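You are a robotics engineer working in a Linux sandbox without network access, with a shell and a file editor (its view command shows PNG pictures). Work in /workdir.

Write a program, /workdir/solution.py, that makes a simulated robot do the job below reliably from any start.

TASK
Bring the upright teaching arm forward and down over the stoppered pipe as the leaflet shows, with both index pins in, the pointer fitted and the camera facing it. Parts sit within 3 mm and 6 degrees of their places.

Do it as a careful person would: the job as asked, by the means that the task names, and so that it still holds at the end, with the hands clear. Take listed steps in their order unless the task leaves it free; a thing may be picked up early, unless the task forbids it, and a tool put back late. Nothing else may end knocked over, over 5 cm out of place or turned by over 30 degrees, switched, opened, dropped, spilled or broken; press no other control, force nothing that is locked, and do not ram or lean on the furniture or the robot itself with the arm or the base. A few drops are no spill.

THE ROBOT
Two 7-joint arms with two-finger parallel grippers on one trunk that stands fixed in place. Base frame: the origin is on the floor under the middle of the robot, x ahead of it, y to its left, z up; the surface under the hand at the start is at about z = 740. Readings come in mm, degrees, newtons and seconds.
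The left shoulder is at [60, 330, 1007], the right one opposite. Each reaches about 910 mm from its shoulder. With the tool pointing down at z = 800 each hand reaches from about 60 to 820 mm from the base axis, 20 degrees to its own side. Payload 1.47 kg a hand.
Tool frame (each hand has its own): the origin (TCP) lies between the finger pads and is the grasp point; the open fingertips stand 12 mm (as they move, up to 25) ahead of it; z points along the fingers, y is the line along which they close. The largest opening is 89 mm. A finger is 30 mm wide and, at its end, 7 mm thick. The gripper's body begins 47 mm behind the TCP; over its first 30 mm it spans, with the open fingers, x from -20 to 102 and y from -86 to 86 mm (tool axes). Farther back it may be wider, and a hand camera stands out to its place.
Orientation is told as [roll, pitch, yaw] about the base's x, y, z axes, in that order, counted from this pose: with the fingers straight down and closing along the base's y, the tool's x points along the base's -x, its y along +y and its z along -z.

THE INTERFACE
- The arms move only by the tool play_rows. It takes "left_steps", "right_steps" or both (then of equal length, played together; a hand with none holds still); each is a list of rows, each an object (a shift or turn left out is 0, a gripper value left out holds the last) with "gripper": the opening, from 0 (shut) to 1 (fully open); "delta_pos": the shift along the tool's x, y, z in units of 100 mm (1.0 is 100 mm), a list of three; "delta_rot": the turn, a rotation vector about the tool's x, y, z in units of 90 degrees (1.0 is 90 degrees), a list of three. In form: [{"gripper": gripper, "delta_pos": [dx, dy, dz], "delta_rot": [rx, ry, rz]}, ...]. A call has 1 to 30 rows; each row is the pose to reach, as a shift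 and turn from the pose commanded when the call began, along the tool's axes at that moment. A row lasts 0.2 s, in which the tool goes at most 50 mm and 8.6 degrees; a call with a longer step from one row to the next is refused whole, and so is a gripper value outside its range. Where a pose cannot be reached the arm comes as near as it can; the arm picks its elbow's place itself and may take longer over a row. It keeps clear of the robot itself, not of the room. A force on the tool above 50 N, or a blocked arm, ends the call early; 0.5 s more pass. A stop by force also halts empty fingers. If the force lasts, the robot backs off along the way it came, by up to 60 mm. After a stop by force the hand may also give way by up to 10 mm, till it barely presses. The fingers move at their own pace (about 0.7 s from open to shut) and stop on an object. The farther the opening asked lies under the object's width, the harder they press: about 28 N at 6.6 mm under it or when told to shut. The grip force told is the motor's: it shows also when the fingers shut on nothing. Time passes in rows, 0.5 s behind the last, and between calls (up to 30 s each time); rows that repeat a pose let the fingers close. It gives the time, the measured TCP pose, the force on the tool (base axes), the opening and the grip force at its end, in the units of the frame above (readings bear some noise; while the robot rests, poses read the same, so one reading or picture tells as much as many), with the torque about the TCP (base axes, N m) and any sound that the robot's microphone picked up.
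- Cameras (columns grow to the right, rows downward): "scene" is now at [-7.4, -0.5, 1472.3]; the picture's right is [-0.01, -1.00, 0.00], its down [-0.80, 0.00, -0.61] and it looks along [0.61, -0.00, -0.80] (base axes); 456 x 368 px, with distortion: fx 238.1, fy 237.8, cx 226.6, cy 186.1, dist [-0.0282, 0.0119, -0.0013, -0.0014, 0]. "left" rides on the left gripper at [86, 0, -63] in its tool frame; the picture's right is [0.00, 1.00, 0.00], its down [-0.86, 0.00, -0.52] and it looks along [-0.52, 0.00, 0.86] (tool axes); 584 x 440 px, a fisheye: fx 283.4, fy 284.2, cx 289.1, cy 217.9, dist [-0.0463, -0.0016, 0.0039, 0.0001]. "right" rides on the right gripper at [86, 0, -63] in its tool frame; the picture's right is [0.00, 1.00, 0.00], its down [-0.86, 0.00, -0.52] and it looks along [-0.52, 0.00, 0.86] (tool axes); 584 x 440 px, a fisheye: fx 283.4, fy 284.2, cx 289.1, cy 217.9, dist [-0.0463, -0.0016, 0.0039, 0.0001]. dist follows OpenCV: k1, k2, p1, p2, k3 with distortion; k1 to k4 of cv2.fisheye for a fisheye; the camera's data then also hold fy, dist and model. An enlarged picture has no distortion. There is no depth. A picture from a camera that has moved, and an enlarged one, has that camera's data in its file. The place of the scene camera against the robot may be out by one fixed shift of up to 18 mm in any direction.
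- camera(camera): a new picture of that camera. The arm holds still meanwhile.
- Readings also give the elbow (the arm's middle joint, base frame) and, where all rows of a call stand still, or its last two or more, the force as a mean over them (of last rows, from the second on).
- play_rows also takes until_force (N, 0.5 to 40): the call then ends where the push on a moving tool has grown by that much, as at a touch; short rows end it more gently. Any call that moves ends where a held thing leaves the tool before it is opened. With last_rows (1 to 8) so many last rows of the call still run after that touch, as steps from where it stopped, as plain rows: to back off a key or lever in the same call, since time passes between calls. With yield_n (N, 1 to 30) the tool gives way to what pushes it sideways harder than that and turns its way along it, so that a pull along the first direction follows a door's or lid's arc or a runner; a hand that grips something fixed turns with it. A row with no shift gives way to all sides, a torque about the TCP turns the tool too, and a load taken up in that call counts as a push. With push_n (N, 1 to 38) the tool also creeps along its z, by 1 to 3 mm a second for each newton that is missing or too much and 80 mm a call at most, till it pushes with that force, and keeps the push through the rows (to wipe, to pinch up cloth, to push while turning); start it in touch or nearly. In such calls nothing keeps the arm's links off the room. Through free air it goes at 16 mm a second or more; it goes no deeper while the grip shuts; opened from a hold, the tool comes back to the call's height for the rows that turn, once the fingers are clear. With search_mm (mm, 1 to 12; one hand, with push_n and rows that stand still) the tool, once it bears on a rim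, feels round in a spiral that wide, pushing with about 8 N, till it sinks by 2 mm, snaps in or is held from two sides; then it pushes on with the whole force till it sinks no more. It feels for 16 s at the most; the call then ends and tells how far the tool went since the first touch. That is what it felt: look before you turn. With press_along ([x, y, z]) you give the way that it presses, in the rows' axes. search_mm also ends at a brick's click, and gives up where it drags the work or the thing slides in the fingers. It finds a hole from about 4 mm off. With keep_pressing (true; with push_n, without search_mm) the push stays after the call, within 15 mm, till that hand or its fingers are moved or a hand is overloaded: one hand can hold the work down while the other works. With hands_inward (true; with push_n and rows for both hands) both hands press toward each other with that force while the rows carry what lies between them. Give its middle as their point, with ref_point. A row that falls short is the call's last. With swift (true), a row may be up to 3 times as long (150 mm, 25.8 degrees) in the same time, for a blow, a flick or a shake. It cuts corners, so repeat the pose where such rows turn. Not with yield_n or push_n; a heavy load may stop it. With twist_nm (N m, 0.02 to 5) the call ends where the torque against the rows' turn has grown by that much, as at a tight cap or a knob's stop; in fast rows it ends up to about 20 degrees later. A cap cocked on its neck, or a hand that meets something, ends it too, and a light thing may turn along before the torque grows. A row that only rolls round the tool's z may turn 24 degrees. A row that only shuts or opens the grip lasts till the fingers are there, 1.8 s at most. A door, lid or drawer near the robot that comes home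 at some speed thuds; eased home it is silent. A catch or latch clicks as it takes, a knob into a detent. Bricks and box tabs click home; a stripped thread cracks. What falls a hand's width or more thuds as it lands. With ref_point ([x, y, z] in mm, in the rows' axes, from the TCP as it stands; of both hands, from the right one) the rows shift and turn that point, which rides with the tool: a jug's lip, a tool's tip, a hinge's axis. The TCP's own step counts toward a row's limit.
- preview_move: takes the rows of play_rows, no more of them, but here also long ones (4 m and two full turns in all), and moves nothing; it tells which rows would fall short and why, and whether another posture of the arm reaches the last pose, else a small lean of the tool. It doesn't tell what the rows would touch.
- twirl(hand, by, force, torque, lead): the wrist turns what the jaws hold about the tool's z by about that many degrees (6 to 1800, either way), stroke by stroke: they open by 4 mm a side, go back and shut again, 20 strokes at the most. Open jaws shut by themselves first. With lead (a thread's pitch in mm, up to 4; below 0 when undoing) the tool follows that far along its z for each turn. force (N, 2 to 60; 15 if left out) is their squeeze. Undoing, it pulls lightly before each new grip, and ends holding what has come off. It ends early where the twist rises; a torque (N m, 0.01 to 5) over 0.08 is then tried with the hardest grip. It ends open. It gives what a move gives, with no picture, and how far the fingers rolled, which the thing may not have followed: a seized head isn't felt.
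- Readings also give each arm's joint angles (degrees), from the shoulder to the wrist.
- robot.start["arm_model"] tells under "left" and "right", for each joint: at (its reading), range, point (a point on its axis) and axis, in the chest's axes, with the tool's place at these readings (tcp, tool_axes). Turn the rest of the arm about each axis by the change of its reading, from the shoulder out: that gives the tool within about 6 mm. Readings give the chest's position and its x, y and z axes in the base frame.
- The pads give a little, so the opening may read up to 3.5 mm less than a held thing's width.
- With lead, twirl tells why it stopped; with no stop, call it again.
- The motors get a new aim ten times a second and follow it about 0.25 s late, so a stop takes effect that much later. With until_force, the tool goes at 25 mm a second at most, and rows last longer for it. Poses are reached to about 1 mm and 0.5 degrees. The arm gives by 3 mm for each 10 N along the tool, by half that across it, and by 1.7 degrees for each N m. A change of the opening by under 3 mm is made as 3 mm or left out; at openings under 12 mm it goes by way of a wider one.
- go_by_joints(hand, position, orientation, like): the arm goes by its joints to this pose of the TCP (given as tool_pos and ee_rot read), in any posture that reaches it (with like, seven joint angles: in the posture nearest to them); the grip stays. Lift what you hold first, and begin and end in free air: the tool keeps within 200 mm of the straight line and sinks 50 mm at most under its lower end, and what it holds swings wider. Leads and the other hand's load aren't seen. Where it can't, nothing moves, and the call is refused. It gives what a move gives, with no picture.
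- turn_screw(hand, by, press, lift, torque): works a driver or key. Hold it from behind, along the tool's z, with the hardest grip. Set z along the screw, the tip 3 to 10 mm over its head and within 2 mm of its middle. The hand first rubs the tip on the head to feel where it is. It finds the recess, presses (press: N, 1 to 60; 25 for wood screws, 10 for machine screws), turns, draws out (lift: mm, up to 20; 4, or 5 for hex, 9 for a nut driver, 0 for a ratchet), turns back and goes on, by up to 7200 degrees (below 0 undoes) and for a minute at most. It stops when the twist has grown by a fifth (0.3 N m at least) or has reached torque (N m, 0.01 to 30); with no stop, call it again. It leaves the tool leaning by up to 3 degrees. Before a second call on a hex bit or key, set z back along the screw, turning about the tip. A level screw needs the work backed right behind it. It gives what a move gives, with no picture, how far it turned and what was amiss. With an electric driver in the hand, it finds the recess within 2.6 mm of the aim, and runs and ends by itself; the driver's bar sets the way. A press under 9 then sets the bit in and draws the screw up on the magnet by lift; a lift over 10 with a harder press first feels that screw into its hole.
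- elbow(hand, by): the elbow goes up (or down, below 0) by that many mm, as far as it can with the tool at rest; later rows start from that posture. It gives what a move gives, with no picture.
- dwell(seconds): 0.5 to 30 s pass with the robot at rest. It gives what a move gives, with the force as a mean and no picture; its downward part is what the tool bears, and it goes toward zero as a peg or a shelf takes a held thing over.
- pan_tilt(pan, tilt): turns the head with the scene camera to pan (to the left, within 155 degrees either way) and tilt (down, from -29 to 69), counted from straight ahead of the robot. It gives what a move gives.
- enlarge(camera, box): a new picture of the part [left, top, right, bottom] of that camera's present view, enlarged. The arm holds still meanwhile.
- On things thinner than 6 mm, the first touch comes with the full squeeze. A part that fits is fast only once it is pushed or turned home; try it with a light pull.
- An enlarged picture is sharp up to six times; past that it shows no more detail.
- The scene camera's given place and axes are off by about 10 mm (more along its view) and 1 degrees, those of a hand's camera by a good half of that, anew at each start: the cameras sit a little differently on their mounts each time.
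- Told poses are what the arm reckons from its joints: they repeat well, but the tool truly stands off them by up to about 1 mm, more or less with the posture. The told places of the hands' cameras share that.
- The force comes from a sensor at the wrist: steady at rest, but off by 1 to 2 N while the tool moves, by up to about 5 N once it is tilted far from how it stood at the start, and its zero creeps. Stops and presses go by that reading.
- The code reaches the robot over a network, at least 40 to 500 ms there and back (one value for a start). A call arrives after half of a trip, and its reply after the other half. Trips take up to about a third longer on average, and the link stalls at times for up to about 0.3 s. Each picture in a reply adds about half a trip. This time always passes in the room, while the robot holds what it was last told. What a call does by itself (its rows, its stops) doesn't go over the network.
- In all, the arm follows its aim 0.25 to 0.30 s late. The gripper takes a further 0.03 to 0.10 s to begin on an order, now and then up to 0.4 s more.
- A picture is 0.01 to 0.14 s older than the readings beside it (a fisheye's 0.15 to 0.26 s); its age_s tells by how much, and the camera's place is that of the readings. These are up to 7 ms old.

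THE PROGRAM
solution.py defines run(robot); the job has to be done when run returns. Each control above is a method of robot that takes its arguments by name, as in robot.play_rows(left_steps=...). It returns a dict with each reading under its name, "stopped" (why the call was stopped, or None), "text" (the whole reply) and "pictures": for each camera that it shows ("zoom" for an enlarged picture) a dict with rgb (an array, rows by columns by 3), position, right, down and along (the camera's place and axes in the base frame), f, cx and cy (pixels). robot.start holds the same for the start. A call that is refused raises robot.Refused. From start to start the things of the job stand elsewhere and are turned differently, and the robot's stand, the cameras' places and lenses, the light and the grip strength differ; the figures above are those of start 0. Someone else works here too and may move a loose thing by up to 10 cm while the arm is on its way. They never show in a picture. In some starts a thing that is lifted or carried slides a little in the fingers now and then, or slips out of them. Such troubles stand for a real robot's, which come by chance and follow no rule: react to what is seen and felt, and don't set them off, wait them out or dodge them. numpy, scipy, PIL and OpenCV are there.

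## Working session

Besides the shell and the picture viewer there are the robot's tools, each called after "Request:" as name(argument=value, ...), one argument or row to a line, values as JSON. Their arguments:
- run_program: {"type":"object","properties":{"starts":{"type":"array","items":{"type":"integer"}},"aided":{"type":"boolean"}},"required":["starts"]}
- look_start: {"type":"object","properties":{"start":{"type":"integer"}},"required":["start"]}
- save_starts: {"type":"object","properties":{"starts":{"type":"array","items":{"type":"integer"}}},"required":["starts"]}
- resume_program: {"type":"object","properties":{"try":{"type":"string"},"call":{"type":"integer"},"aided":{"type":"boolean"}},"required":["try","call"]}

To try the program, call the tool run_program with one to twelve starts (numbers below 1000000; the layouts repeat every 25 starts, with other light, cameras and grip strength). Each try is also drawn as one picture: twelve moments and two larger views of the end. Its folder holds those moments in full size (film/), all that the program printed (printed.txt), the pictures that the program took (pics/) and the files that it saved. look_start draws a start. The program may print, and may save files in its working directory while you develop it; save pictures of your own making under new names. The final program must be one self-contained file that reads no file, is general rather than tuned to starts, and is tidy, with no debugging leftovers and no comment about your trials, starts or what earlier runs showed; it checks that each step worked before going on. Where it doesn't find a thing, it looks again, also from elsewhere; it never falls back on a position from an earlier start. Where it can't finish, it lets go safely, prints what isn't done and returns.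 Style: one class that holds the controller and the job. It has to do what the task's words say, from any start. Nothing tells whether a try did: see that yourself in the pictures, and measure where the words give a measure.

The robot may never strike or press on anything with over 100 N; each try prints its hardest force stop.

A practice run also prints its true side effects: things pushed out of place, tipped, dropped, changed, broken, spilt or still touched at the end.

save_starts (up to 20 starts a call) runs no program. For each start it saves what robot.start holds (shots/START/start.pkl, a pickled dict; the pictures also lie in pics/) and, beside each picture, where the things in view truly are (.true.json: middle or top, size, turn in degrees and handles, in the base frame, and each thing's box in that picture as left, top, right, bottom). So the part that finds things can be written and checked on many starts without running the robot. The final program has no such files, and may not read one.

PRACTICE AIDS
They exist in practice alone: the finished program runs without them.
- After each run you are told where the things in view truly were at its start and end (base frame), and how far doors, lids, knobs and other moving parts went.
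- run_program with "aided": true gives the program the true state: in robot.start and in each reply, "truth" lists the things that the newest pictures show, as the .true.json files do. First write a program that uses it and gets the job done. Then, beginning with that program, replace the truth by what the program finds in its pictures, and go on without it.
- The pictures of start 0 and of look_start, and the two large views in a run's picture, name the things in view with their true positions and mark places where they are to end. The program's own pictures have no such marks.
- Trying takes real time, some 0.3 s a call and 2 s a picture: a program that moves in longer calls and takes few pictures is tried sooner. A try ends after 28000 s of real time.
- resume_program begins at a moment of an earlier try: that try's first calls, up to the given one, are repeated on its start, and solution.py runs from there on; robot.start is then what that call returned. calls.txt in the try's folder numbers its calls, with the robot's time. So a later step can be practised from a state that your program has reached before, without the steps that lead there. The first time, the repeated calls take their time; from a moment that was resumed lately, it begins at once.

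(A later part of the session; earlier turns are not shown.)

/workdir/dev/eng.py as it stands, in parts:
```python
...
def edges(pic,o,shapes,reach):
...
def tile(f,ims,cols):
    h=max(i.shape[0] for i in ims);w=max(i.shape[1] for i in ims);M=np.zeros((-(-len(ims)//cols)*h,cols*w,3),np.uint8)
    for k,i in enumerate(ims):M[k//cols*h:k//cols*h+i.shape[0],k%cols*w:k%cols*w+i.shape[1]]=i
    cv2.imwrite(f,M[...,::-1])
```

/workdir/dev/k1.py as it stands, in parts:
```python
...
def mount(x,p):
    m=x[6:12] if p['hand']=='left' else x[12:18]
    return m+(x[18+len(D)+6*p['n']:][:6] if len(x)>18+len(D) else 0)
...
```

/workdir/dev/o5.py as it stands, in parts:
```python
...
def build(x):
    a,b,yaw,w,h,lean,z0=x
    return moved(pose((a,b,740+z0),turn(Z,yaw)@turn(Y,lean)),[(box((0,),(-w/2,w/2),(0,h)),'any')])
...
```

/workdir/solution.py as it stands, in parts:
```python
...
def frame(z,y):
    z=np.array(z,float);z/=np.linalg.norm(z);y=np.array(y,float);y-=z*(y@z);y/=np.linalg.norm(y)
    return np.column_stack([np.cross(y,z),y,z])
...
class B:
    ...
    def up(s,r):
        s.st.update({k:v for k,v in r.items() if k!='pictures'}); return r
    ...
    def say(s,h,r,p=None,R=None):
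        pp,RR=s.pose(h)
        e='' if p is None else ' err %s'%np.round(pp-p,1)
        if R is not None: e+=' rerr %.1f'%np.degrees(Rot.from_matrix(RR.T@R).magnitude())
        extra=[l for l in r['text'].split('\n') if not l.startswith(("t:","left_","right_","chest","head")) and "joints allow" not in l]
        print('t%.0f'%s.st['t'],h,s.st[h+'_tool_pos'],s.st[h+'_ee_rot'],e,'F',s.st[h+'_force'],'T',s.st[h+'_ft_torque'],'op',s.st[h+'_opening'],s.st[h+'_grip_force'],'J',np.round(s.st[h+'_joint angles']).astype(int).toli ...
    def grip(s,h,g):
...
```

View /workdir/m.png

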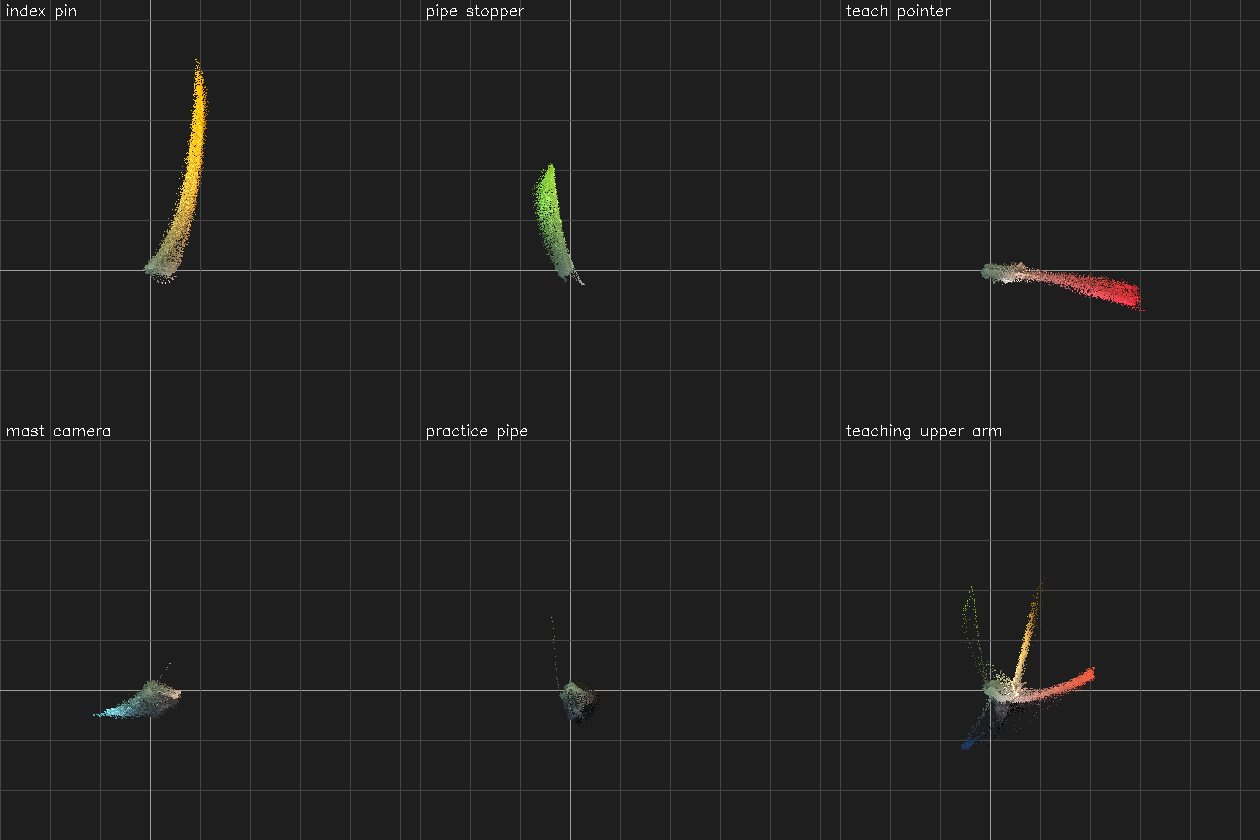

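```bash
cd /workdir
cat > src/a_head.py <<'E'
"""Sets up the teaching arm as its leaflet shows.

Order of work: pipe, stopper, upper arm, forearm, wrist, two index pins, pointer, mast camera.
Things are found by fitting their outlines to the hand cameras' pictures, and every route is
played through on a model of the arm before it is driven. Lengths are mm, angles degrees.
"""
from functools import lru_cache
from itertools import product

import cv2
import numpy as np
from numpy.linalg import inv, norm
from scipy.spatial import ConvexHull
from scipy.spatial.transform import Rotation

# ---------------------------------------------------------------------------------- geometry

X, Y, Z = EYE = np.eye(3)


def turn(axis, angle):
    """Rotation matrix about a unit axis."""
    x, y, z = axis
    k = np.array([[0, -z, y], [z, 0, -x], [-y, x, 0]])
    a = np.radians(angle)
    return EYE + np.sin(a) * k + (1 - np.cos(a)) * k @ k


def pose(place=(0, 0, 0), axes=EYE):
    """4 x 4 transform."""
    t = np.eye(4)
    t[:3, :3], t[:3, 3] = axes, place
    return t


def nudge(six):
    """Transform of a shift and a rotation vector."""
    angle = norm(six[3:6])
    return pose(six[:3], turn(six[3:6] / angle, angle) if angle else EYE)


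def apply(t, points):
    return np.asarray(points, float) @ t[:3, :3].T + t[:3, 3]


def unit(vector):
    return vector / norm(vector)


def angle_between(a, b):
    return np.degrees(np.arccos(np.clip(a @ b, -1, 1)))


def apart(a, b):
    """Distance and angle between two poses."""
    cosine = (np.trace(a[:3, :3].T @ b[:3, :3]) - 1) / 2
    return norm(a[:3, 3] - b[:3, 3]), np.degrees(np.arccos(np.clip(cosine, -1, 1)))


def sweep(a, b, step=40.0, long_way=False):
    """Evenly spaced poses from a (left out) to b, either way round the vertical."""
    change = b[:3, :3] @ a[:3, :3].T
    quat = Rotation.from_matrix(change).as_quat()
    twist = (2 * np.degrees(np.arctan2(quat[2], quat[3])) + 180) % 360 - 180
    lean = Rotation.from_matrix(turn(Z, -twist) @ change).as_rotvec(degrees=True)
    if long_way:
        twist -= np.copysign(360, twist)
    shift = b[:3, 3] - a[:3, 3]
    count = int(max(norm(shift) / step, np.hypot(twist, norm(lean)) / 8)) + 1
    return [pose(a[:3, 3] + s * shift,
                 turn(Z, s * twist) @ nudge(np.r_[0, 0, 0, s * lean])[:3, :3] @ a[:3, :3])
            for s in np.arange(1, count + 1) / count]


def box(xs, ys, zs):
    return np.array(list(product(xs, ys, zs)), float)


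def drum(radius, ends, axis=2, at=(0, 0), sides=20):
    """Corners of a prism along a coordinate axis; with one end, of a flat disc."""
    a = np.arange(sides) * 2 * np.pi / sides
    rims = [np.insert(np.c_[at[0] + r * np.cos(a), at[1] + r * np.sin(a)], axis, end, axis=1)
            for r, end in zip(np.broadcast_to(radius, len(ends)), ends)]
    return np.vstack(rims)


def moved(t, shapes):
    """A shape is the corners of a convex body and its colour; one with no colour only hides."""
    return [(apply(t, corners), colour) for corners, colour in shapes]


def solid(corners):
    """Face planes and bounds of a convex body; None for a flat one."""
    if len(corners) < 6 or np.linalg.svd(corners - corners.mean(0), compute_uv=False)[2] < 1e-6:
        return None
    return np.unique(ConvexHull(corners).equations.round(5), axis=0), corners.min(0), corners.max(0)


def solids(shapes):
    return [body for body in (solid(corners) for corners, _ in shapes) if body]


def skin(corners, gap):
    """Points spread over the faces of an eight-cornered body."""
    cell = corners.reshape(2, 2, 2, 3)
    counts = [int(norm(np.diff(cell, axis=k), axis=-1).max() / gap) + 2 for k in range(3)]
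    grid = box(*(np.linspace(0, 1, n) for n in counts))
    grid = grid[((grid == 0) | (grid == 1)).any(1)]
    u, v, w = (np.c_[1 - share, share] for share in grid.T)
    return np.einsum('ni,nj,nk,ijkc->nc', u, v, w, cell)


def clearance(points, bodies, most=40.0):
    """Least distance from the points to the bodies, counted up to a limit."""
    points = points.reshape(-1, 3)
    first, last = points.min(0), points.max(0)
    for faces, low, high in bodies:
        if (first < high + most).all() and (last > low - most).all():
            near = points[((points > low - most) & (points < high + most)).all(1)]
            if len(near):
                most = max(0, min(most, (near @ faces[:, :3].T + faces[:, 3]).max(1).min()))
    return most


def hidden(origin, points, body, margin=0.5, short=4.0):
    """Which of the points lie behind a body, seen from the origin."""
    faces, low, high = body
    lengths = norm(points - origin, axis=1)
    rays = (points - origin) / lengths[:, None]
    middle = (low + high) / 2 - origin
    near = middle @ middle - (rays @ middle) ** 2 < (norm(high - low) / 2 + margin) ** 2
    slope = rays[near] @ faces[:, :3].T
    cut = (margin - faces[:, :3] @ origin - faces[:, 3]) / np.where(abs(slope) < 1e-9, 1e-9, slope)
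    enter = np.where(slope <= -1e-9, cut, 0).max(1, initial=0)
    leave = np.where(slope > -1e-9, cut, np.inf).min(1, initial=np.inf)
    near[near] = enter < np.minimum(leave, lengths[near] - short)
    return near


E
cat > src/b_models.py <<'E'
# ------------------------------------------------------------------------------------ models

HANDS = ('left', 'right')
DOWN = np.diag([-1.0, 1.0, -1.0])  # tool axes with the fingers straight down
WIDEST = 88.9
PARKED = {'left': pose((320, 350, 1080), DOWN), 'right': pose((320, -390, 1080), DOWN)}
EASY_JOINTS = [60, -45, -60, 125, -30, 85, -110]
TABLE = 740.0

# The kit's frame has its origin on the table under the shoulder, and x along the joints' axes.
ANGLES = np.array([40.0, 70.0, 70.0])
JOINTS = ('upper arm', 'forearm', 'wrist')
PLATE, RING, SOCKET = 12.0, (0.0, -164.7), (45.0, -215.0)
ON_PLATE = ((-70, -240), (70, 60))
BENCH = ((-420, -560), (290, 470))
SHOULDER_HOLE = pose((-22, 0, 82), turn(X, 40)) @ pose((0, 0, 30))
ELBOW_HOLE = pose((11, 0, 110), turn(X, 70)) @ pose((0, 0, 30))
BASE = [
    (box((-70, 70), (-240, 60), (0, PLATE)), None),
    (box((-69.7, 69.7), (-240, 60), (PLATE,)), 'warm'),
    *((box((x - 1.5, x + 1.5), (-240, 60), (12.1,)), 'dark') for x in (-50, -25, 0, 25, 50)),
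    *((drum(5, (PLATE, 15.5), at=at, sides=12), 'dark')
      for at in ((-60, 50), (-60, -230), (60, 50), (60, -150))),
    (drum(22, (PLATE, 19.8), at=RING), 'dark'),
    (box((-12, 12), (-12, 12), (PLATE, 30)) + (*SOCKET, 0), 'blue'),
    (box((-5.5, 5.5), (-5.5, 5.5), (30.1,)) + (*SOCKET, 0), 'dark'),
    (drum(42, (PLATE, 17)), None), (drum(36, (17, 36)), None), (drum(36.2, (36, 41)), 'red'),
    (drum(41.2, (-22, -12), 0, (0, 82), 24), 'plain'), (drum(11.6, (-25.5, -22), 0, (0, 82)), 'dark'),
    (drum(26, (12, 22), 0, (0, 82)), None), (drum(19, (22, 56), 0, (0, 82)), None),
    (apply(SHOULDER_HOLE, drum(7.5, (-0.4,), 0)), 'yellow')]
LINKS = [
    [(np.vstack([drum(20, (-11, 11), 0), drum(20, (-11, 11), 0, (0, 110))]), 'plain'),
     (drum(13, (-14, -11), 0, (0, 110)), 'red'), (drum(41, (11, 21), 0, (0, 110), 24), 'plain'),
     (apply(ELBOW_HOLE, drum(7.5, (-0.4,), 0)), 'yellow')],
    [(np.vstack([drum(16, (22, 42), 0), drum(16, (22, 42), 0, (0, 100))]), 'plain'),
     (drum(15, (42, 56), 0), None)],
    [(drum(12, (-12, 33.5)), 'dark'), (drum(12.5, (24, 31)), 'red')]]
LEAFLET = [(np.vstack([box((-8, 170), (-220, 220), (0,)), box((140, 170), (-220, 220), (270,))]), None)]
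HOLDER = [(box((-22, 22), (-21, 89), (0, 28)), 'plain')]
FURNITURE = [(box(*sides), None) for sides in (
    ((-460, 400), (-1200, 500), (-100, -6)),  # bench top
    ((330, 500), (-1200, 900), (0, 900)),  # wall
    ((-350, 400), (490, 900), (-100, 350)),  # tool chest
    ((-200, 400), (-1200, -580), (0, 70)), ((100, 400), (-1200, -570), (0, 330)))]  # air trainer
HEAD_MAST = [(box((-150, 40), (-70, 70), (600, 1550)), None)]

# A part's frame has its origin at the end that goes in first, and z from there to where it is
# gripped. body: its coloured shape; grip: how far along z; rests: (pitch, roll) as it may lie.
PARTS = {
    'pipe': dict(
        shapes=[(drum(15, (0, 36)), 'dark')],
        body=0, width=31, grip=23, rests=[(0, 0), (90, 0)], hand='left'),
    'stopper': dict(
        shapes=[(drum(11.5, (0, 8)), 'lime'), (drum(16, (8, 17)), 'lime')],
        body=1, width=32, grip=11, rests=[(0, 0), (180, 0), (60, 0)], hand='left'),
    'pin': dict(
        shapes=[(drum((1.5, 3, 3), (0, 3, 28)), 'plain'), (drum(9.24, (28, 56), sides=6), 'yellow')],
        body=1, width=18, grip=55, rests=[(90, 0)], hand='left'),
    'pointer': dict(
        shapes=[(drum((0.5, 3.5, 3.5), (0, 8, 83)), 'plain'), (drum(9, (83, 105)), 'red')],
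        body=1, width=18, grip=93, rests=[(0, 0), (84, 0)], hand='right'),
    'camera': dict(
        shapes=[(box((-5, 5), (-5, 5), (0, 50)), 'plain'), (box((-24, 24), (-11, 11), (50, 70)), 'dark'),
                *((drum(6, (11, 13), 1, (x, 60), 12), 'cyan') for x in (-14, 14))],
        body=1, width=48, grip=60, rests=[(0, 0), (90, 0), (90, 180), (69, 90), (69, 270)],
        hand='right')}
# What is fitted: its kind, and how deep it goes into its seat.
SEATS = {'pipe': ('pipe', 8), 'stopper': ('stopper', 8), 'shoulder pin': ('pin', 28),
         'elbow pin': ('pin', 28), 'pointer': ('pointer', 83), 'camera': ('camera', 18)}


def link_frames(kit, angles):
    frames = [kit]
    for length, angle in zip((82, 110, 100), angles):
        frames.append(frames[-1] @ pose((0, 0, length), turn(X, angle)))
    return frames[1:]


def kit_shapes(kit, angles):
    frames = [kit] + link_frames(kit, angles)
    return [shape for t, shapes in zip(frames, [BASE] + LINKS) for shape in moved(t, shapes)]


def fingertip(opening):
    """How far the fingertips stand ahead of the TCP."""
    return np.interp(opening, [0, 13, 27, 45, 67, 89], [25, 25.5, 25.4, 23.8, 19.8, 12.5])


def hand_shapes(opening):
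    """Gripper body and fingers in the tool's frame."""
    tip, half = fingertip(opening), opening / 2
    bodies = [box((-22, 33), (-54, 54), (-150, -44))]
    for side in (1, -1):
        link = box((-15, 15), (half / 2, half * 0.8 + 56), (tip - 72, tip - 40))
        link[1::2, 1] = np.tile([half, half + 16], 2)
        bodies += [corners * (1, side, 1) for corners in (
            box((-15, 15), (half, half + 7.5), (tip - 48, tip)),
            box((-15, 15), (half, half + 14), (tip - 50, tip - 10)), link)]
    return [(corners, None) for corners in bodies]


@lru_cache(maxsize=None)
def hand_points(opening, gap):
    """Points on the gripper, its wrist and its camera."""
    fingers = [skin(corners, gap) for corners, _ in hand_shapes(opening)[1:]]
    rest = [skin(corners, max(gap, 14)) for corners in (
        hand_shapes(opening)[0][0], box((-42, 42), (-42, 42), (-290, -140)),
        box((72, 114), (-17, 17), (-100, -58)), box((30, 80), (-10, 10), (-150, -90)))]
    return np.vstack(fingers + rest)


def resting(kind, pitch, roll):
    """A part's pose as it lies on a level top, with its body over the origin."""
    part = PARTS[kind]
    t = pose(axes=turn(X, pitch) @ turn(Z, roll))
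    corners = [corners for corners, _ in moved(t, part['shapes'])]
    t[:2, 3] = -corners[part['body']].mean(0)[:2]
    t[2, 3] = -np.vstack(corners)[:, 2].min() + (4 if (kind, pitch) == ('pointer', 0) else 0)
    return t


def middle_of(kind, place):
    return apply(place, PARTS[kind]['shapes'][PARTS[kind]['body']][0].mean(0))


def within(points, bounds):
    flat = np.asarray(points)[..., :2]
    return ((flat > bounds[0]) & (flat < bounds[1])).all(-1)


E
cat > src/c_vision.py <<'E'
# ---------------------------------------------------------------------------------- pictures

# How the logarithms of red, green and blue step up at the edge of a shape of each colour.
TINTS = {'dark': (0, -1, 0), 'yellow': (1, 0, -1), 'red': (1, -1, 0), 'warm': (1, -1, 0),
         'lime': (0, 1, -1), 'blue': (-1, 0, 1), 'cyan': (-1, 1, 0)}


def project(picture, points, eye=None):
    """Pixels of points in the base frame."""
    eye = picture['eye'] if eye is None else eye
    x, y, z = ((np.atleast_2d(points) - eye[:3, 3]) @ eye[:3, :3]).T
    if picture.get('model') == 'fisheye':
        off = np.hypot(x, y) + 1e-9
        angle = np.minimum(np.arctan2(off, z), 1.5)
        scale = angle * np.polyval([*picture['dist'][::-1], 1], angle ** 2) / off
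    else:
        scale = 1 / np.maximum(z, 1e-3)
    return np.c_[picture['f'] * x * scale + picture['cx'],
                 picture.get('fy', picture['f']) * y * scale + picture['cy']]


def on_level(picture, pixels, height):
    """Where the rays of these pixels meet a level; far away if they don't."""
    flat = (np.atleast_2d(pixels) - (picture['cx'], picture['cy'])) / (
        picture['f'], picture.get('fy', picture['f']))
    rays = np.c_[flat, np.ones(len(flat))]
    if picture.get('model') == 'fisheye':
        angle = off = norm(flat, axis=1) + 1e-9
        for _ in range(6):
            angle = off / np.polyval([*picture['dist'][::-1], 1], angle ** 2)
        rays = np.c_[flat * (np.sin(angle) / off)[:, None], np.cos(angle)]
    rays = rays @ picture['eye'][:3, :3].T
    origin = picture['eye'][:3, 3]
    return origin + rays * (abs(origin[2] - height) / np.maximum(-rays[:, 2:], 1e-3))


def in_view(picture, pixels):
    rows, columns = picture['rgb'].shape[:2]
    inside = within(pixels, ((4, 4), (columns - 5, rows - 5)))
    if picture.get('model') == 'fisheye':
        inside &= norm(pixels - (picture['cx'], picture['cy']), axis=1) < 0.92 * picture['f']
    return inside


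def colour_masks(picture):
    """Which pixels have the colours of the parts and of the bench's mat."""
    if 'masks' not in picture:
        soft = cv2.GaussianBlur(picture['soft'], (0, 0), 0.5 if 'model' in picture else 1.5)
        red, green, blue = np.log(soft + 10).transpose(2, 0, 1)
        warm, sunny = red - green, green - blue
        masks = dict(yellow=(sunny > 0.75) & (warm > 0.05), lime=(sunny > 0.6) & (warm < -0.08),
                     red=(warm > 0.6) & (sunny < 0.6), blue=(sunny < -0.17) & (warm < -0.12),
                     cyan=(warm < -0.3) & (abs(sunny + 0.03) < 0.14))
        plain = ~np.any(list(masks.values()), axis=0)
        masks['mat'] = plain & (sunny - warm > 0.17) & (warm < 0)
        level = np.median(green[masks['mat']]) if masks['mat'].mean() > 0.02 else 4.6
        masks['dark'] = plain & (level - green > 0.15) & (
            sunny - warm < 0.1 + 0.15 * (level - green))
        picture['masks'] = masks
    return picture['masks']


def blobs(mask):
    """Centre, area and pixels of each larger patch of a mask."""
    count, labels, stats, centres = cv2.connectedComponentsWithStats(mask.astype(np.uint8))
    return [(centres[k], stats[k, 4], labels == k) for k in range(1, count) if stats[k, 4] >= 15]


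def likeness(picture, shapes, place, patch, valid):
    """How well a part at this place covers a patch of colour: 1 at best."""
    pixels = [project(picture, corners) for corners, _ in moved(place, shapes)]
    rows, columns = patch.shape
    left, top = np.clip(np.vstack(pixels).min(0) - 6, 0, (columns - 1, rows - 1)).astype(int)
    right, bottom = np.clip(np.vstack(pixels).max(0) + 7, 1, (columns, rows)).astype(int)
    window = np.s_[top:bottom, left:right]
    label = np.zeros(patch[window].shape, np.uint8)
    facing = (picture['eye'][:3, 3] - place[:3, 3]) @ place[:3, 1] > 20
    for corners, (_, colour) in zip(pixels, shapes):
        if colour != 'cyan' or facing:
            hull = cv2.convexHull(np.clip((corners - (left, top)) * 8, -2e4, 2e4).astype(np.int32))
            cv2.fillConvexPoly(label, hull, {'plain': 1, 'cyan': 3}.get(colour, 2), shift=3)
    masks, seen = colour_masks(picture), valid[window]
    body, steel, lenses = label >= 2, (label == 1) & seen, (label == 3) & seen
    shared = np.count_nonzero(body & patch[window])
    score = shared / (np.count_nonzero(body & seen) + 0.5 * np.count_nonzero(body & ~seen)
                      + np.count_nonzero(patch) - shared)
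    slack = 0.02 * np.count_nonzero(body) + 1
    bare = np.count_nonzero(steel & masks['mat'][window])
    score *= 1 - 0.4 * (bare + 0.3 * slack) / (np.count_nonzero(steel) + slack)
    cyan = masks['cyan'][window] & patch[window]
    return score * (1 - 0.3 * np.count_nonzero(cyan ^ lenses) / (np.count_nonzero(cyan | lenses) + slack))


def outline(picture, eye, shapes, bodies):
    """Marks along the visible outlines of shapes, each as a blend of two of their corners."""
    origin, marks, offset = eye[:3, 3], [], 0
    for index, (corners, colour) in enumerate(shapes):
        rays = corners - origin
        ahead = unit(rays.mean(0))
        if colour and (rays @ ahead).min() > 5:
            right = unit(np.cross(eye[:3, 1], ahead))
            flat = np.c_[rays @ right, rays @ np.cross(ahead, right)] / (rays @ ahead)[:, None]
            first = cv2.convexHull((flat * 1000).astype(np.float32), returnPoints=False).ravel()
            second = np.roll(first, -1)
            run = np.r_[0, np.cumsum(norm(flat[second] - flat[first], axis=1))] * picture['f']
            along = np.arange(3.5, run[-1], max(7, run[-1] / 200))
            side = np.searchsorted(run, along) - 1
            marks.append(np.c_[first[side] + offset, second[side] + offset, np.full(len(side), index),
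                               (along - run[side]) / (run[side + 1] - run[side])])
        offset += len(corners)
    marks = np.vstack(marks + [np.zeros((0, 4))])
    (first, second, shape), blend = marks[:, :3].astype(int).T, marks[:, 3:]
    corners = np.vstack([corners for corners, _ in shapes])
    edge = corners[second] - corners[first]
    points = corners[first] + blend * edge
    pixels = project(picture, points, eye)
    tangent = project(picture, points + 1e-3 * edge, eye) - pixels
    keep = in_view(picture, pixels)
    for index, body in enumerate(bodies + picture['fingers']):
        test = keep & (shape != index)
        if body and test.any():
            keep[test] = ~hidden(origin, points[test], body)
    found = dict(first=first, second=second, blend=blend, shape=shape, pixel=pixels,
                 normal=tangent[:, ::-1] * (1, -1) / (norm(tangent, axis=1)[:, None] + 1e-12),
                 size=norm(points - origin, axis=1) / picture['f'])
    return {key: values[keep] for key, values in found.items()}


def find_edges(picture, marks, shapes, reach):
    """For each mark, the pixel of the best edge within reach across it, and whether there is one."""
    limit = np.maximum(reach / marks['size'], 1.5)[:, None]
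    half = int(limit.max() * 2 + 8)
    steps = np.arange(-half, half + 1) / 2
    normal, profile = marks['normal'], 0
    for aside in (-1.5, 0, 1.5):
        start = marks['pixel'] + aside * normal[:, ::-1] * (1, -1)
        at = (start[:, None] + steps[:, None] * normal[:, None]).astype(np.float32)
        profile = profile + cv2.remap(picture['soft'], at, None, cv2.INTER_LINEAR,
                                      borderMode=cv2.BORDER_REPLICATE) / 3
    rise, steps = np.log((profile[:, :-6] + 12) / (profile[:, 6:] + 12)), steps[3:-3]
    tints = np.array([TINTS.get(shapes[index][1], (0, 0, 0)) for index in marks['shape']])
    contrast = np.where(tints.any(1)[:, None], np.einsum('nsc,nc->ns', rise, tints), abs(rise).max(2))
    peaks = (contrast >= np.roll(contrast, 1, 1)) & (contrast >= np.roll(contrast, -1, 1))
    merit = np.where(peaks & (abs(steps) <= limit), contrast * np.exp(-0.7 * (steps / limit) ** 2), -1)
    best = np.arange(len(merit)), merit.argmax(1)
    change = (profile[:, :-6] - profile[:, 6:])[best]
    slope = np.maximum(np.einsum('nsc,nc->ns', profile[:, 2:-4] - profile[:, 4:-2], change), 0)
    shift = steps[best[1]]
    for _ in range(3):
        weight = (slope ** 2 + 1e-6) * np.exp(-(steps - shift[:, None]) ** 2 / 8)
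        shift = weight @ steps / weight.sum(1)
    return marks['pixel'] + shift[:, None] * normal, (merit[best] > 0) & (contrast[best] > 0.13)


def fit_outlines(pictures, build, spread, reaches, eye_of=lambda x, picture: picture['eye'], x=None):
    """Finds the x, expected within spread of zero, for which build(x) lies on the pictures' edges.

    Gives x and, for each shape, how many of its marks lie on an edge and how many it has.
    """
    spread = np.array(spread, float)
    free = np.flatnonzero(spread)
    x = np.zeros(len(spread)) if x is None else x.copy()
    for reach in reaches:
        shapes = build(x)
        bodies = [solid(corners) for corners, _ in shapes]
        views = [(picture, outline(picture, eye_of(x, picture), shapes, bodies)) for picture in pictures]
        views = [(picture, marks) for picture, marks in views if len(marks['size'])]
        if not views:
            return x, np.zeros(len(shapes)), np.zeros(len(shapes))
        for picture, marks in views:
            marks['edge'], marks['found'] = find_edges(picture, marks, shapes, reach)

        def misses(x):
            corners, out = np.vstack([corners for corners, _ in build(x)]), []
            for picture, m in views:
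                points = corners[m['first']] * (1 - m['blend']) + corners[m['second']] * m['blend']
                off = project(picture, points, eye_of(x, picture)) - m['edge']
                out.append((off * m['normal']).sum(1) * m['size'])
            return np.concatenate(out)

        found, size, shape = (np.concatenate([marks[key] for _, marks in views])
                              for key in ('found', 'size', 'shape'))
        miss, step = misses(x), np.zeros(len(free))
        slopes = np.array([(misses(x + probe) - miss) / 0.01 for probe in np.eye(len(x))[free] * 0.01]).T
        for _ in range(12):
            outlying = (miss + slopes @ step) / np.maximum(reach / 4, size / 2)
            weight = found / (1 + outlying ** 2) ** 2 / np.maximum(size, 0.15) ** 2 / 10
            step = -np.linalg.solve(slopes.T @ (weight[:, None] * slopes) + np.diag(spread[free] ** -2),
                                    slopes.T @ (weight * miss) + x[free] / spread[free] ** 2)
        x[free] += step
    hits = found & (abs(miss + slopes @ step) < np.maximum(0.5, 0.8 * size))
    return x, np.bincount(shape, hits, len(shapes)), np.bincount(shape, minlength=len(shapes))


E
```

```text
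(no output)
```

```bash
cd /workdir; wc src/*; tail -5 src/c_vision.py; cat src/a_head.py src/b_models.py src/c_vision.py > /tmp/t.py && python3 /tmp/t.py && echo fine
```

```text
  139   736  5133 src/a_head.py
  130   880  6351 src/b_models.py
  194  1364 10681 src/c_vision.py
  463  2980 22165 total
        x[free] += step
    hits = found & (abs(miss + slopes @ step) < np.maximum(0.5, 0.8 * size))
    return x, np.bincount(shape, hits, len(shapes)), np.bincount(shape, minlength=len(shapes))


fine
```

```bash
cd /workdir; python3 - <<'E'
import re
s=open('src/b_models.py').read()
old=s[s.index("    for side in (1, -1):\n        link"):s.index("def resting")]
new='''    link = box((-15, 15), (half / 2, half * 0.8 + 54), (tip - 62, tip - 40))
    link[1::2, 1] = np.tile([half, half + 16], 2)
    finger = (box((-15, 15), (half, half + 7.5), (tip - 48, tip)),
              box((-15, 15), (half, half + 14), (tip - 50, tip - 10)),
              link, box((-15, 15), (half / 2, half * 0.8 + 54), (-85, tip - 62)))
    bodies += [corners * (1, side, 1) for side in (1, -1) for corners in finger]
    return [(corners, None) for corners in bodies]


@lru_cache(maxsize=None)
def hand_points(opening, gap):
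    """Points on the gripper and its camera."""
    body, *fingers = (corners for corners, _ in hand_shapes(opening))
    camera = box((72, 114), (-17, 17), (-100, -58)), box((30, 80), (-10, 10), (-150, -90))
    return np.vstack([skin(corners, gap) for corners in fingers]
                     + [skin(corners, max(gap, 14)) for corners in (body, *camera)])


'''
s=s.replace(old,new)
s=s.replace("gripped. body: its coloured shape; grip: how far along z; rests: (pitch, roll) as it may lie.","gripped. body: its coloured shape; grip: how far along z, and how far the fingertips reach past\n# that; rests: (pitch, roll) as it may stand or lie.")
for a,b in(("grip=23","grip=(23, 9)"),("grip=11","grip=(12.5, 4)"),("grip=55","grip=(55, 7)"),("grip=93","grip=(94, 8.5)"),("grip=60","grip=(60, 9)")):s=s.replace(a,b)
s=s.replace('''def fingertip(opening):''','''def seat_of(name, kit, angles):
    """Where a part belongs."""
    upper, _, wrist = link_frames(kit, angles)
    inward = pose((28, 0, 0), turn(Y, -90))
    return {'pipe': kit @ pose((*RING, PLATE)), 'stopper': kit @ pose((*RING, PLATE + 28)),
            'shoulder pin': kit @ SHOULDER_HOLE @ inward, 'elbow pin': upper @ ELBOW_HOLE @ inward,
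            'pointer': wrist @ pose((0, 0, 71), turn(X, 180)),
            'camera': kit @ pose((*SOCKET, PLATE))}[name]


def fingertip(opening):''')
s=s.replace('''def within(points''','''def grasp_of(kind, place, across, tilt, back):
    """Tool pose that closes along a level line on a resting part, leaning about that line."""
    part = PARTS[kind]
    axes = turn(across, tilt) @ np.c_[np.cross(Z, across), across, -Z]
    along, inset = part['grip']
    tip = fingertip(part['width'])
    tool = pose(apply(place, (0, 0, along + back)), axes) @ pose((9 * axes[2, 0], 0, inset - tip))
    floor = min(corners[:, 2].min() for corners, _ in moved(place, part['shapes']))
    sunk = floor + 1.5 - apply(tool, [(-15, 0, tip), (15, 0, tip)])[:, 2].min()
    return tool @ pose((0, 0, max(sunk, 0) / axes[2, 2]))


def within(points''')
open('src/b_models.py','w').write(s)
E
cat > src/d_motion.py <<'E'
class TeachingArmJob:
    """Drives both arms through the leaflet's steps. A step that goes wrong raises RuntimeError."""

    def __init__(self, robot):
        self.robot = robot
        self.troubles = (RuntimeError, robot.Refused)
        self.state = dict(robot.start)
        self.chest = pose(self.state['chest position'], np.transpose(self.state['chest axes']))
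        self.aim = {hand: self.tool(hand) for hand in HANDS}  # the poses last commanded
        self.aim_known = dict.fromkeys(HANDS, False)
        self.mount = {camera: np.zeros(6) for camera in (*HANDS, 'scene')}
        self.lens = {hand: self.develop(hand, robot.start['pictures'][hand]) for hand in HANDS}
        self.eye = {hand: inv(self.tool(hand)) @ self.lens[hand]['told'] for hand in HANDS}
        self.kit, self.angles, self.lead = None, np.zeros(3), np.zeros(3)
        self.leaflet, self.holder = [], []
        self.loose = []  # (score, kind, place) of the parts lying about
        self.fitted = []  # names of the parts in their seats
        self.hand = self.kind = self.held = None  # the hand at work, what it holds and how

    # -------------------------------------------------------------------------------- moving

    def call(self, control, **arguments):
        reply = getattr(self.robot, control)(**arguments)
        self.state.update(reply)
        return reply

    def tool(self, hand):
        roll, pitch, yaw = self.state[hand + '_ee_rot']
        return pose(self.state[hand + '_tool_pos'],
                    turn(Z, yaw) @ turn(Y, pitch) @ turn(X, roll) @ DOWN)

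    def joints(self, hand):
        return np.array(self.state[hand + '_joint angles'], float)

    def opening(self):
        return self.state[self.hand + '_opening']

    def drive(self, path, opening=None, **options):
        """Plays poses as rows of the working hand. Tells why it was stopped, or None."""
        hand = self.hand
        for first in range(0, len(path), 21):
            goals, rows = path[first:first + 21], []
            for goal in goals:
                change = inv(self.aim[hand]) @ goal
                spin = Rotation.from_matrix(change[:3, :3]).as_rotvec(degrees=True)
                rows.append(dict(delta_pos=(change[:3, 3] / 100).tolist(), delta_rot=(spin / 90).tolist()))
                if opening is not None:
                    rows[-1]['gripper'] = min(opening / WIDEST, 1.0)
            stopped = self.call('play_rows', **{hand + '_steps': rows}, **options)['stopped']
            self.aim[hand], tool = goals[-1], self.tool(hand)
            distance, angle = apart(goals[-1], tool)
            if stopped or distance > 4 or angle > 2.5 or 'push_n' in options:
                nearest = min(goals, key=lambda goal: sum(apart(goal, tool)))
                self.aim[hand] = pose(tool[:3, 3], nearest[:3, :3]) if apart(nearest, tool)[1] < 1 else tool
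                self.aim_known[hand] = False
                self.check_grip()
                return stopped or 'the arm fell short'
            self.check_grip()
        return None

    def slide(self, goal, step=15.0, **options):
        """Goes straight to a pose. Tells why it was stopped, or None."""
        return self.drive(sweep(self.aim[self.hand], goal, step) + [goal], **options)

    def shift(self, way, step=15.0, **options):
        return self.slide(pose(way) @ self.aim[self.hand], step, **options)

    def set_fingers(self, opening):
        self.call('play_rows', **{self.hand + '_steps': [dict(gripper=min(opening / WIDEST, 1.0))]})

    def close_on(self, width):
        """Shuts the fingers gently, and tells whether they hold something this wide."""
        self.set_fingers(width + 5)
        self.set_fingers(0)
        return abs(self.opening() - width + 0.5) < 3.5

    def check_grip(self):
        if self.held is not None and self.opening() < 12:
            self.held = None
            raise RuntimeError(f'the {self.kind} slipped out of the fingers')

    def go_by_joints(self, goal, like):
        orientation = Rotation.from_matrix(goal[:3, :3] @ DOWN).as_euler('xyz', degrees=True)
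        reply = self.call('go_by_joints', hand=self.hand, position=goal[:3, 3].tolist(),
                          orientation=orientation.tolist(), like=[float(a) for a in like])
        self.aim_known[self.hand] = not reply['stopped']
        self.aim[self.hand] = self.tool(self.hand) if reply['stopped'] else goal

    def park(self):
        """Takes the working hand aside, into an easy posture."""
        if self.kit is None:
            self.slide(PARKED[self.hand], 40, opening=WIDEST)
        else:
            self.travel(PARKED[self.hand], WIDEST)
        self.go_by_joints(PARKED[self.hand], EASY_JOINTS)

    def use(self, hand):
        if self.hand not in (None, hand):
            self.park()
        self.hand = hand

    def travel(self, goal, opening, path=None):
        """Takes the working hand to a pose by a clear route."""
        hand = self.hand
        if path is None:
            widest = max(opening or 0, self.opening())
            plan = self.route(hand, self.joints(hand), self.aim[hand], [goal],
                              self.hull(widest, self.kind, self.held), self.obstacles(hand))
            if plan is None:
                raise RuntimeError(f'no clear route for the {hand} hand')
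            path = plan[0]
        stopped = self.drive(path, opening)
        if stopped:
            raise RuntimeError(f'the {hand} hand did not arrive: {stopped}')
        if not self.aim_known[hand]:
            self.go_by_joints(goal, self.joints(hand))

    # ------------------------------------------------------------------------------ planning

    def chain(self, hand, joints):
        """The tool's pose, and a point on each joint's axis and that axis, for these joint angles."""
        model = self.state['arm_model'][hand]
        axes, origin, points, lines = self.chest[:3, :3], self.chest[:3, 3], [], []
        for point, axis, angle in zip(model['point'], model['axis'], joints - model['at']):
            points.append(origin + axes @ point)
            lines.append(axes @ axis)
            axes = axes @ turn(unit(np.array(axis)), angle)
            origin = points[-1] - axes @ point
        tool = pose(origin + axes @ model['tcp'], axes @ np.transpose(model['tool_axes']))
        return tool, np.array(points), np.array(lines)

    def follow(self, hand, joints, path):
        """The joint angles at the end of a path and the middles of the links on the way.

        The arm is taken to move its joints as little as it can. None if one of them runs out.
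        """
        low, high = np.transpose(self.state['arm_model'][hand]['range']) + [[6], [-6]]
        low, high = np.minimum(np.maximum(low, [-180, -180, -180, 22, -180, -180, -180]), joints - 1), np.maximum(high, joints + 1)
        links = []
        for goal in path:
            before = joints
            for _ in range(2):
                tool, points, lines = self.chain(hand, joints)
                slopes = np.hstack([np.cross(lines, tool[:3, 3] - points) / 300, lines]).T
                spin = goal[:3, :3] @ tool[:3, :3].T
                miss = np.r_[(goal - tool)[:3, 3] / 300, (spin - spin.T)[[2, 0, 1], [1, 2, 0]] / 2]
                joints = joints + np.degrees(slopes.T @ np.linalg.solve(slopes @ slopes.T + 1e-4 * np.eye(6), miss))
            if (joints < low).any() or (joints > high).any() or abs(joints - before).max() > 20:
                return None
            links += [np.linspace(points[3], points[5], 8), apply(tool, [(0, 0, -195), (0, 0, -260)])]
        return joints, np.vstack(links)

    def scenery(self, angles=None):
        """Shapes of the kit with what is fitted to it, and of the leaflet."""
        angles = self.angles if angles is None else angles
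        return kit_shapes(self.kit, angles) + self.leaflet + self.fitted_shapes(self.kit, angles)

    def fitted_shapes(self, kit, angles, but=()):
        return [(corners, None) for name in self.fitted if name not in but
                for corners, _ in moved(seat_of(name, kit, angles), PARTS[SEATS[name][0]]['shapes'])]

    def obstacles(self, hand, but=None, angles=None):
        """All that a hand has to keep clear of; the other arm is taken to be parked."""
        shapes = self.scenery(angles) + self.holder + moved(self.kit, FURNITURE) + HEAD_MAST
        for _, kind, place in self.loose:
            if place is not but:
                shapes += moved(place, PARTS[kind]['shapes'])
        other = PARKED[HANDS[hand == 'left']]
        return solids(shapes + moved(other, [(box((-60, 150), (-90, 90), (-320, 20)), None)]))

    @staticmethod
    def hull(opening, kind=None, held=None):
        """Points on a hand and on what it holds."""
        points = [hand_points(int(opening), 22)]
        if held is not None:
            points += [apply(held, skin(box(*zip(corners.min(0), corners.max(0))), 16))
                       for corners, _ in PARTS[kind]['shapes']]
        return np.vstack(points)

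    @staticmethod
    def leeway(poses, opening, bodies):
        """The room that a hand has at these poses; the pads, being known best, count 6 mm more."""
        points = hand_points(int(opening), 6)
        pads, rest = (clearance(np.array([apply(t, part) for t in poses]), bodies, 16)
                      for part in (points[points[:, 2] > 5], points[points[:, 2] <= 5]))
        return min(pads + 6, rest) if pads > 1 else 0

    def exits(self, start):
        """Ways from a pose out into free air, each a list of poses."""
        x, y, z = apply(inv(self.kit), start[:3, 3])
        high, front, side = max(z, 150), min(x, -190), max(y, 220) if y > -60 else min(y, -400)
        ways = ([], [(x, y, high)], [(front, y, z)], [(x, y, high), (front, y, high)],
                [(x, y, high + 110)], [(x, y, high + 110), (front, y, high + 110)],
                [(x, side, high)], [(x, side, high), (front, side, high)])
        return [[pose(apply(self.kit, place), start[:3, :3]) for place in way]
                for way in dict.fromkeys(tuple(dict.fromkeys([(x, y, z)] + way)) for way in ways)]

    def route(self, hand, joints, start, goals, points, bodies):
        """A clear path to the first goal from which the arm can go on through the others.

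        Gives that path and the joint angles at the last goal, or None.
        """
        wrists = np.array([apply(goal, (0, 0, -247)) for goal in (goals[0], goals[-1])])
        if norm(wrists - self.chain(hand, joints)[1][0], axis=1).max() > 790:
            return None
        ends = [(t[:3, 3], clearance(apply(t, points), bodies) - 2) for t in (start, goals[0])]

        def clear(corners, wanted, long_way=False):
            poses = [t for a, b in zip(corners, corners[1:]) for t in sweep(a, b, 16, long_way)]
            needs = [min(wanted, *(room if norm(t[:3, 3] - end) < 70 else wanted for end, room in ends))
                     for t in poses]
            return all(clearance(np.array([apply(t, points) for t, n in zip(poses, needs) if n == need]),
                                 bodies, need) >= need for need in set(needs) if need > 0)

        def length(ways):
            places = np.array([t[:3, 3] for t in ways[0] + ways[1][::-1]])
            return norm(np.diff(places, axis=0), axis=1).sum() + 20 * len(places)

        onward = [t for a, b in zip(goals, goals[1:]) for t in sweep(a, b)]
        tries = {False: 5, True: 3}
        for wanted in (20, 9):
            outs, ins = ([way for way in self.exits(t) if clear(way, wanted)] for t in (start, goals[0]))
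            for (out, back), long_way in product(sorted(product(outs, ins), key=length), tries):
                if not tries[long_way] or not clear([out[-1], back[-1]], wanted, long_way):
                    continue
                corners, path = out + back[::-1], []
                for a, b in zip(corners, corners[1:]):
                    path += sweep(a, b, 40, long_way and a is out[-1]) + [b, b]
                followed = self.follow(hand, joints, path + onward)
                if followed is None:
                    tries[long_way] -= 1
                elif clearance(followed[1], bodies, 80) > 55 + wanted / 2:
                    return path, followed[0]
        return None

E
cat > src/e_seeing.py <<'E'
    # -------------------------------------------------------------------------------- seeing

    def develop(self, camera, shot):
        """A picture with its camera's corrected pose and the fingers that block its view."""
        told = pose(shot['position'], np.transpose([shot['right'], shot['down'], shot['along']]))
        fingers = [] if camera == 'scene' else solids(
            moved(self.tool(camera), hand_shapes(self.state[camera + '_opening'])))
        return dict(shot, camera=camera, told=told, eye=told @ nudge(self.mount[camera]), fingers=fingers,
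                    soft=cv2.GaussianBlur(shot['rgb'].astype(np.float32), (0, 0), 0.6))

    def snap(self):
        return self.develop(self.hand, self.call('camera', camera=self.hand)['pictures'][self.hand])

    def zoom(self, *spots):
        """Enlarged pictures of those spots, each a point and a size, that are in the hand's view."""
        hand, pictures = self.hand, []
        lens, eye = self.lens[hand], self.tool(hand) @ self.eye[hand] @ nudge(self.mount[hand])
        for point, size in spots:
            centre = project(lens, point, eye)
            if in_view(lens, centre)[0]:
                half = np.clip(size / 2 * lens['f'] / norm(point - eye[:3, 3]), 45, 130)
                frame = np.clip([centre[0] - half, centre[0] + half], 0, lens['rgb'].shape[1::-1])
                reply = self.call('enlarge', camera=hand, box=frame.astype(int).ravel().tolist())
                pictures.append(self.develop(hand, reply['pictures']['zoom']))
        return pictures

    def look_from(self, target, heading, slant, distance):
        """Points the hand's camera at a spot of the kit's frame. Tells whether it could."""
        hand = self.hand
        axes = turn(Z, heading) @ turn(Y, 31 - slant) @ DOWN
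        eye = pose(axes=axes) @ self.eye[hand]
        goal = self.kit @ pose(target - eye[:3, 2] * distance - eye[:3, 3], axes)
        points, bodies = self.hull(WIDEST), self.obstacles(hand)
        plan = clearance(apply(goal, points), bodies) > 20 and self.route(
            hand, self.joints(hand), self.aim[hand], [goal], points, bodies)
        if plan:
            self.travel(goal, WIDEST, plan[0])
        return bool(plan)

    def spot_kit(self, picture):
        """The kit's pose as one picture shows it, from its blue socket and red turntable; or None."""
        masks, best = colour_masks(picture), (0.3, None)
        sockets, turntables = (
            [on_level(picture, centre, TABLE + height)[0, :2] for centre, area, _ in blobs(masks[colour])]
            for colour, height in (('blue', 23), ('red', 38)))
        for socket, rim in product(sockets, turntables):
            line = socket - rim - 28 * unit(rim - picture['eye'][:2, 3])
            yaw = np.degrees(np.arctan2(line[1], line[0]) - np.arctan2(SOCKET[1], SOCKET[0]))
            if abs(norm(line) - norm(SOCKET)) < 25 and abs(yaw) < 45:
                guess = pose((*socket, TABLE), turn(Z, yaw)) @ pose((-SOCKET[0], -SOCKET[1], 0))
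                x, hits, marks = fit_outlines([picture], lambda x: kit_shapes(guess @ nudge(x), self.angles),
                                              (10, 10, 10, 0.7, 0.7, 4), (12, 8, 5, 3, 2))
                best = max(best, (hits.sum() / (marks.sum() + 50), guess @ nudge(x)), key=lambda b: b[0])
        return best[1]

    def find_kit(self):
        """Finds the kit roughly, and then the leaflet behind it, with the head's camera."""
        for pan, tilt in ((0, 50), (15, 45), (-15, 45), (40, 50), (-40, 50), (0, 62)):
            self.call('pan_tilt', pan=pan, tilt=tilt)
            reply = self.call('enlarge', camera='scene', box=[130, 90, 330, 270])
            picture = self.develop('scene', reply['pictures']['zoom'])
            seen = self.spot_kit(picture)
            if seen is not None:
                self.kit = pose((*seen[:2, 3], TABLE), turn(Z, np.degrees(np.arctan2(seen[1, 0], seen[0, 0]))))
                return self.find_leaflet(picture, seen)
        raise RuntimeError('the teaching arm was not found')

    def find_leaflet(self, picture, kit):
        """Places the leaflet where its lower edge best parts the mat from what is not mat."""
        sheet = box((0,), np.linspace(-204, 204, 13), (0,))
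        marks = np.vstack([sheet + (4, 0, 9), sheet + (14, 0, 26), sheet - (8, 0, 0),
                           box((5, 15, 25), (-232, -220, 220, 232), (0,))])
        signs = np.where(marks[:, 2] > 0, -1, 1)
        mat, best = colour_masks(picture)['mat'] * 2.0 - 1, (0, None)
        for yaw, x, y in product(range(-15, 16, 3), range(80, 260, 5), range(-330, 60, 12)):
            place = pose((x, y, 0), turn(Z, yaw))
            pixels = project(picture, apply(kit @ place, marks))
            seen = in_view(picture, pixels)
            columns, rows = pixels[seen].round().astype(int).T
            best = max(best, (signs[seen] @ mat[rows, columns], place), key=lambda b: b[0])
        self.leaflet_place = best[1] if best[0] > 20 else pose((125, -160, 0))
        self.leaflet = moved(self.kit @ self.leaflet_place, LEAFLET)

    def calibrate(self):
        """Fits the kit's pose and both hand cameras' mounts to pictures from several sides."""
        views = {'right': [((0, -150, 40), 10, 45, 400), ((0, -60, 110), 15, 85, 320),
                           ((0, -170, 20), -90, 25, 290), ((0, -170, 20), -180, 15, 270),
                           ((0, -150, 40), -280, 45, 330)],
                 'left': [((0, -70, 60), -10, 45, 400), ((0, -60, 110), -10, 80, 330),
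                          ((0, -20, 50), -65, 40, 370), ((0, -170, 12), 70, 30, 280),
                          ((0, -170, 12), 170, 15, 260)]}
        guess, pictures, x = None, [], np.zeros(18)
        spread = (20, 20, 1, 0, 0, 5) + (4, 4, 4, 0.5, 0.5, 0.5) * 2

        def eye_of(x, picture):
            return picture['told'] @ nudge(x[6:12] if picture['camera'] == 'left' else x[12:])

        def build(x):
            return kit_shapes(guess @ nudge(x), self.angles)

        for hand in views:
            self.use(hand)
            for view in views[hand]:
                if not self.look_from(*view):
                    continue
                picture = self.snap()
                seen = self.spot_kit(picture) if guess is None else guess
                if seen is not None:
                    guess = pose((*seen[:2, 3], TABLE), turn(Z, np.degrees(np.arctan2(seen[1, 0], seen[0, 0]))))
                    pictures.append(picture)
                    x, _, _ = fit_outlines(pictures, build, spread, (12, 8, 4), eye_of, x)
                    self.kit, self.mount['left'], self.mount['right'] = guess @ nudge(x), x[6:12], x[12:]
        if {picture['camera'] for picture in pictures} != set(HANDS):
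            raise RuntimeError('the hands did not get a look at the teaching arm')
        x, hits, marks = fit_outlines(pictures, build, spread, (4, 2.5, 1.5, 1), eye_of, x)
        if hits.sum() < 0.4 * marks.sum():
            raise RuntimeError('the pictures do not agree on where the teaching arm is')
        self.kit, self.mount['left'], self.mount['right'] = guess @ nudge(x), x[6:12], x[12:]
        self.leaflet = moved(self.kit @ self.leaflet_place, LEAFLET)
        for picture in pictures:
            picture['eye'] = eye_of(x, picture)
            self.survey(picture)

    def open_view(self, picture, height):
        """Which pixels show this height over the bench with nothing known in the way."""
        rows, columns = picture['rgb'].shape[:2]
        grid = np.dstack(np.meshgrid(np.arange(2, columns, 4), np.arange(2, rows, 4)))
        pixels = grid.reshape(-1, 2)
        points = on_level(picture, pixels, self.kit[2, 3] + height)
        free = in_view(picture, pixels) & within(apply(inv(self.kit), points), BENCH)
        for body in solids(self.scenery()) + picture['fingers']:
            free[free] = ~hidden(picture['eye'][:3, 3], points[free], body, 2, 0)
        free = free.reshape(grid.shape[:2]).astype(np.uint8)
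        return cv2.resize(free, (columns, rows), interpolation=cv2.INTER_NEAREST) > 0

    def guesses(self, picture, kind, centre):
        """The poses in which a part might rest with its body at this pixel."""
        for pitch, roll in PARTS[kind]['rests']:
            rest = resting(kind, pitch, roll)
            floor, height = self.kit[2, 3], middle_of(kind, rest)[2]
            if within(apply(inv(self.kit), on_level(picture, centre, floor + PLATE + height)[0]), ON_PLATE):
                if (kind, pitch) == ('pointer', 0):
                    continue
                floor += PLATE
            x, y, _ = on_level(picture, centre, floor + height)[0]
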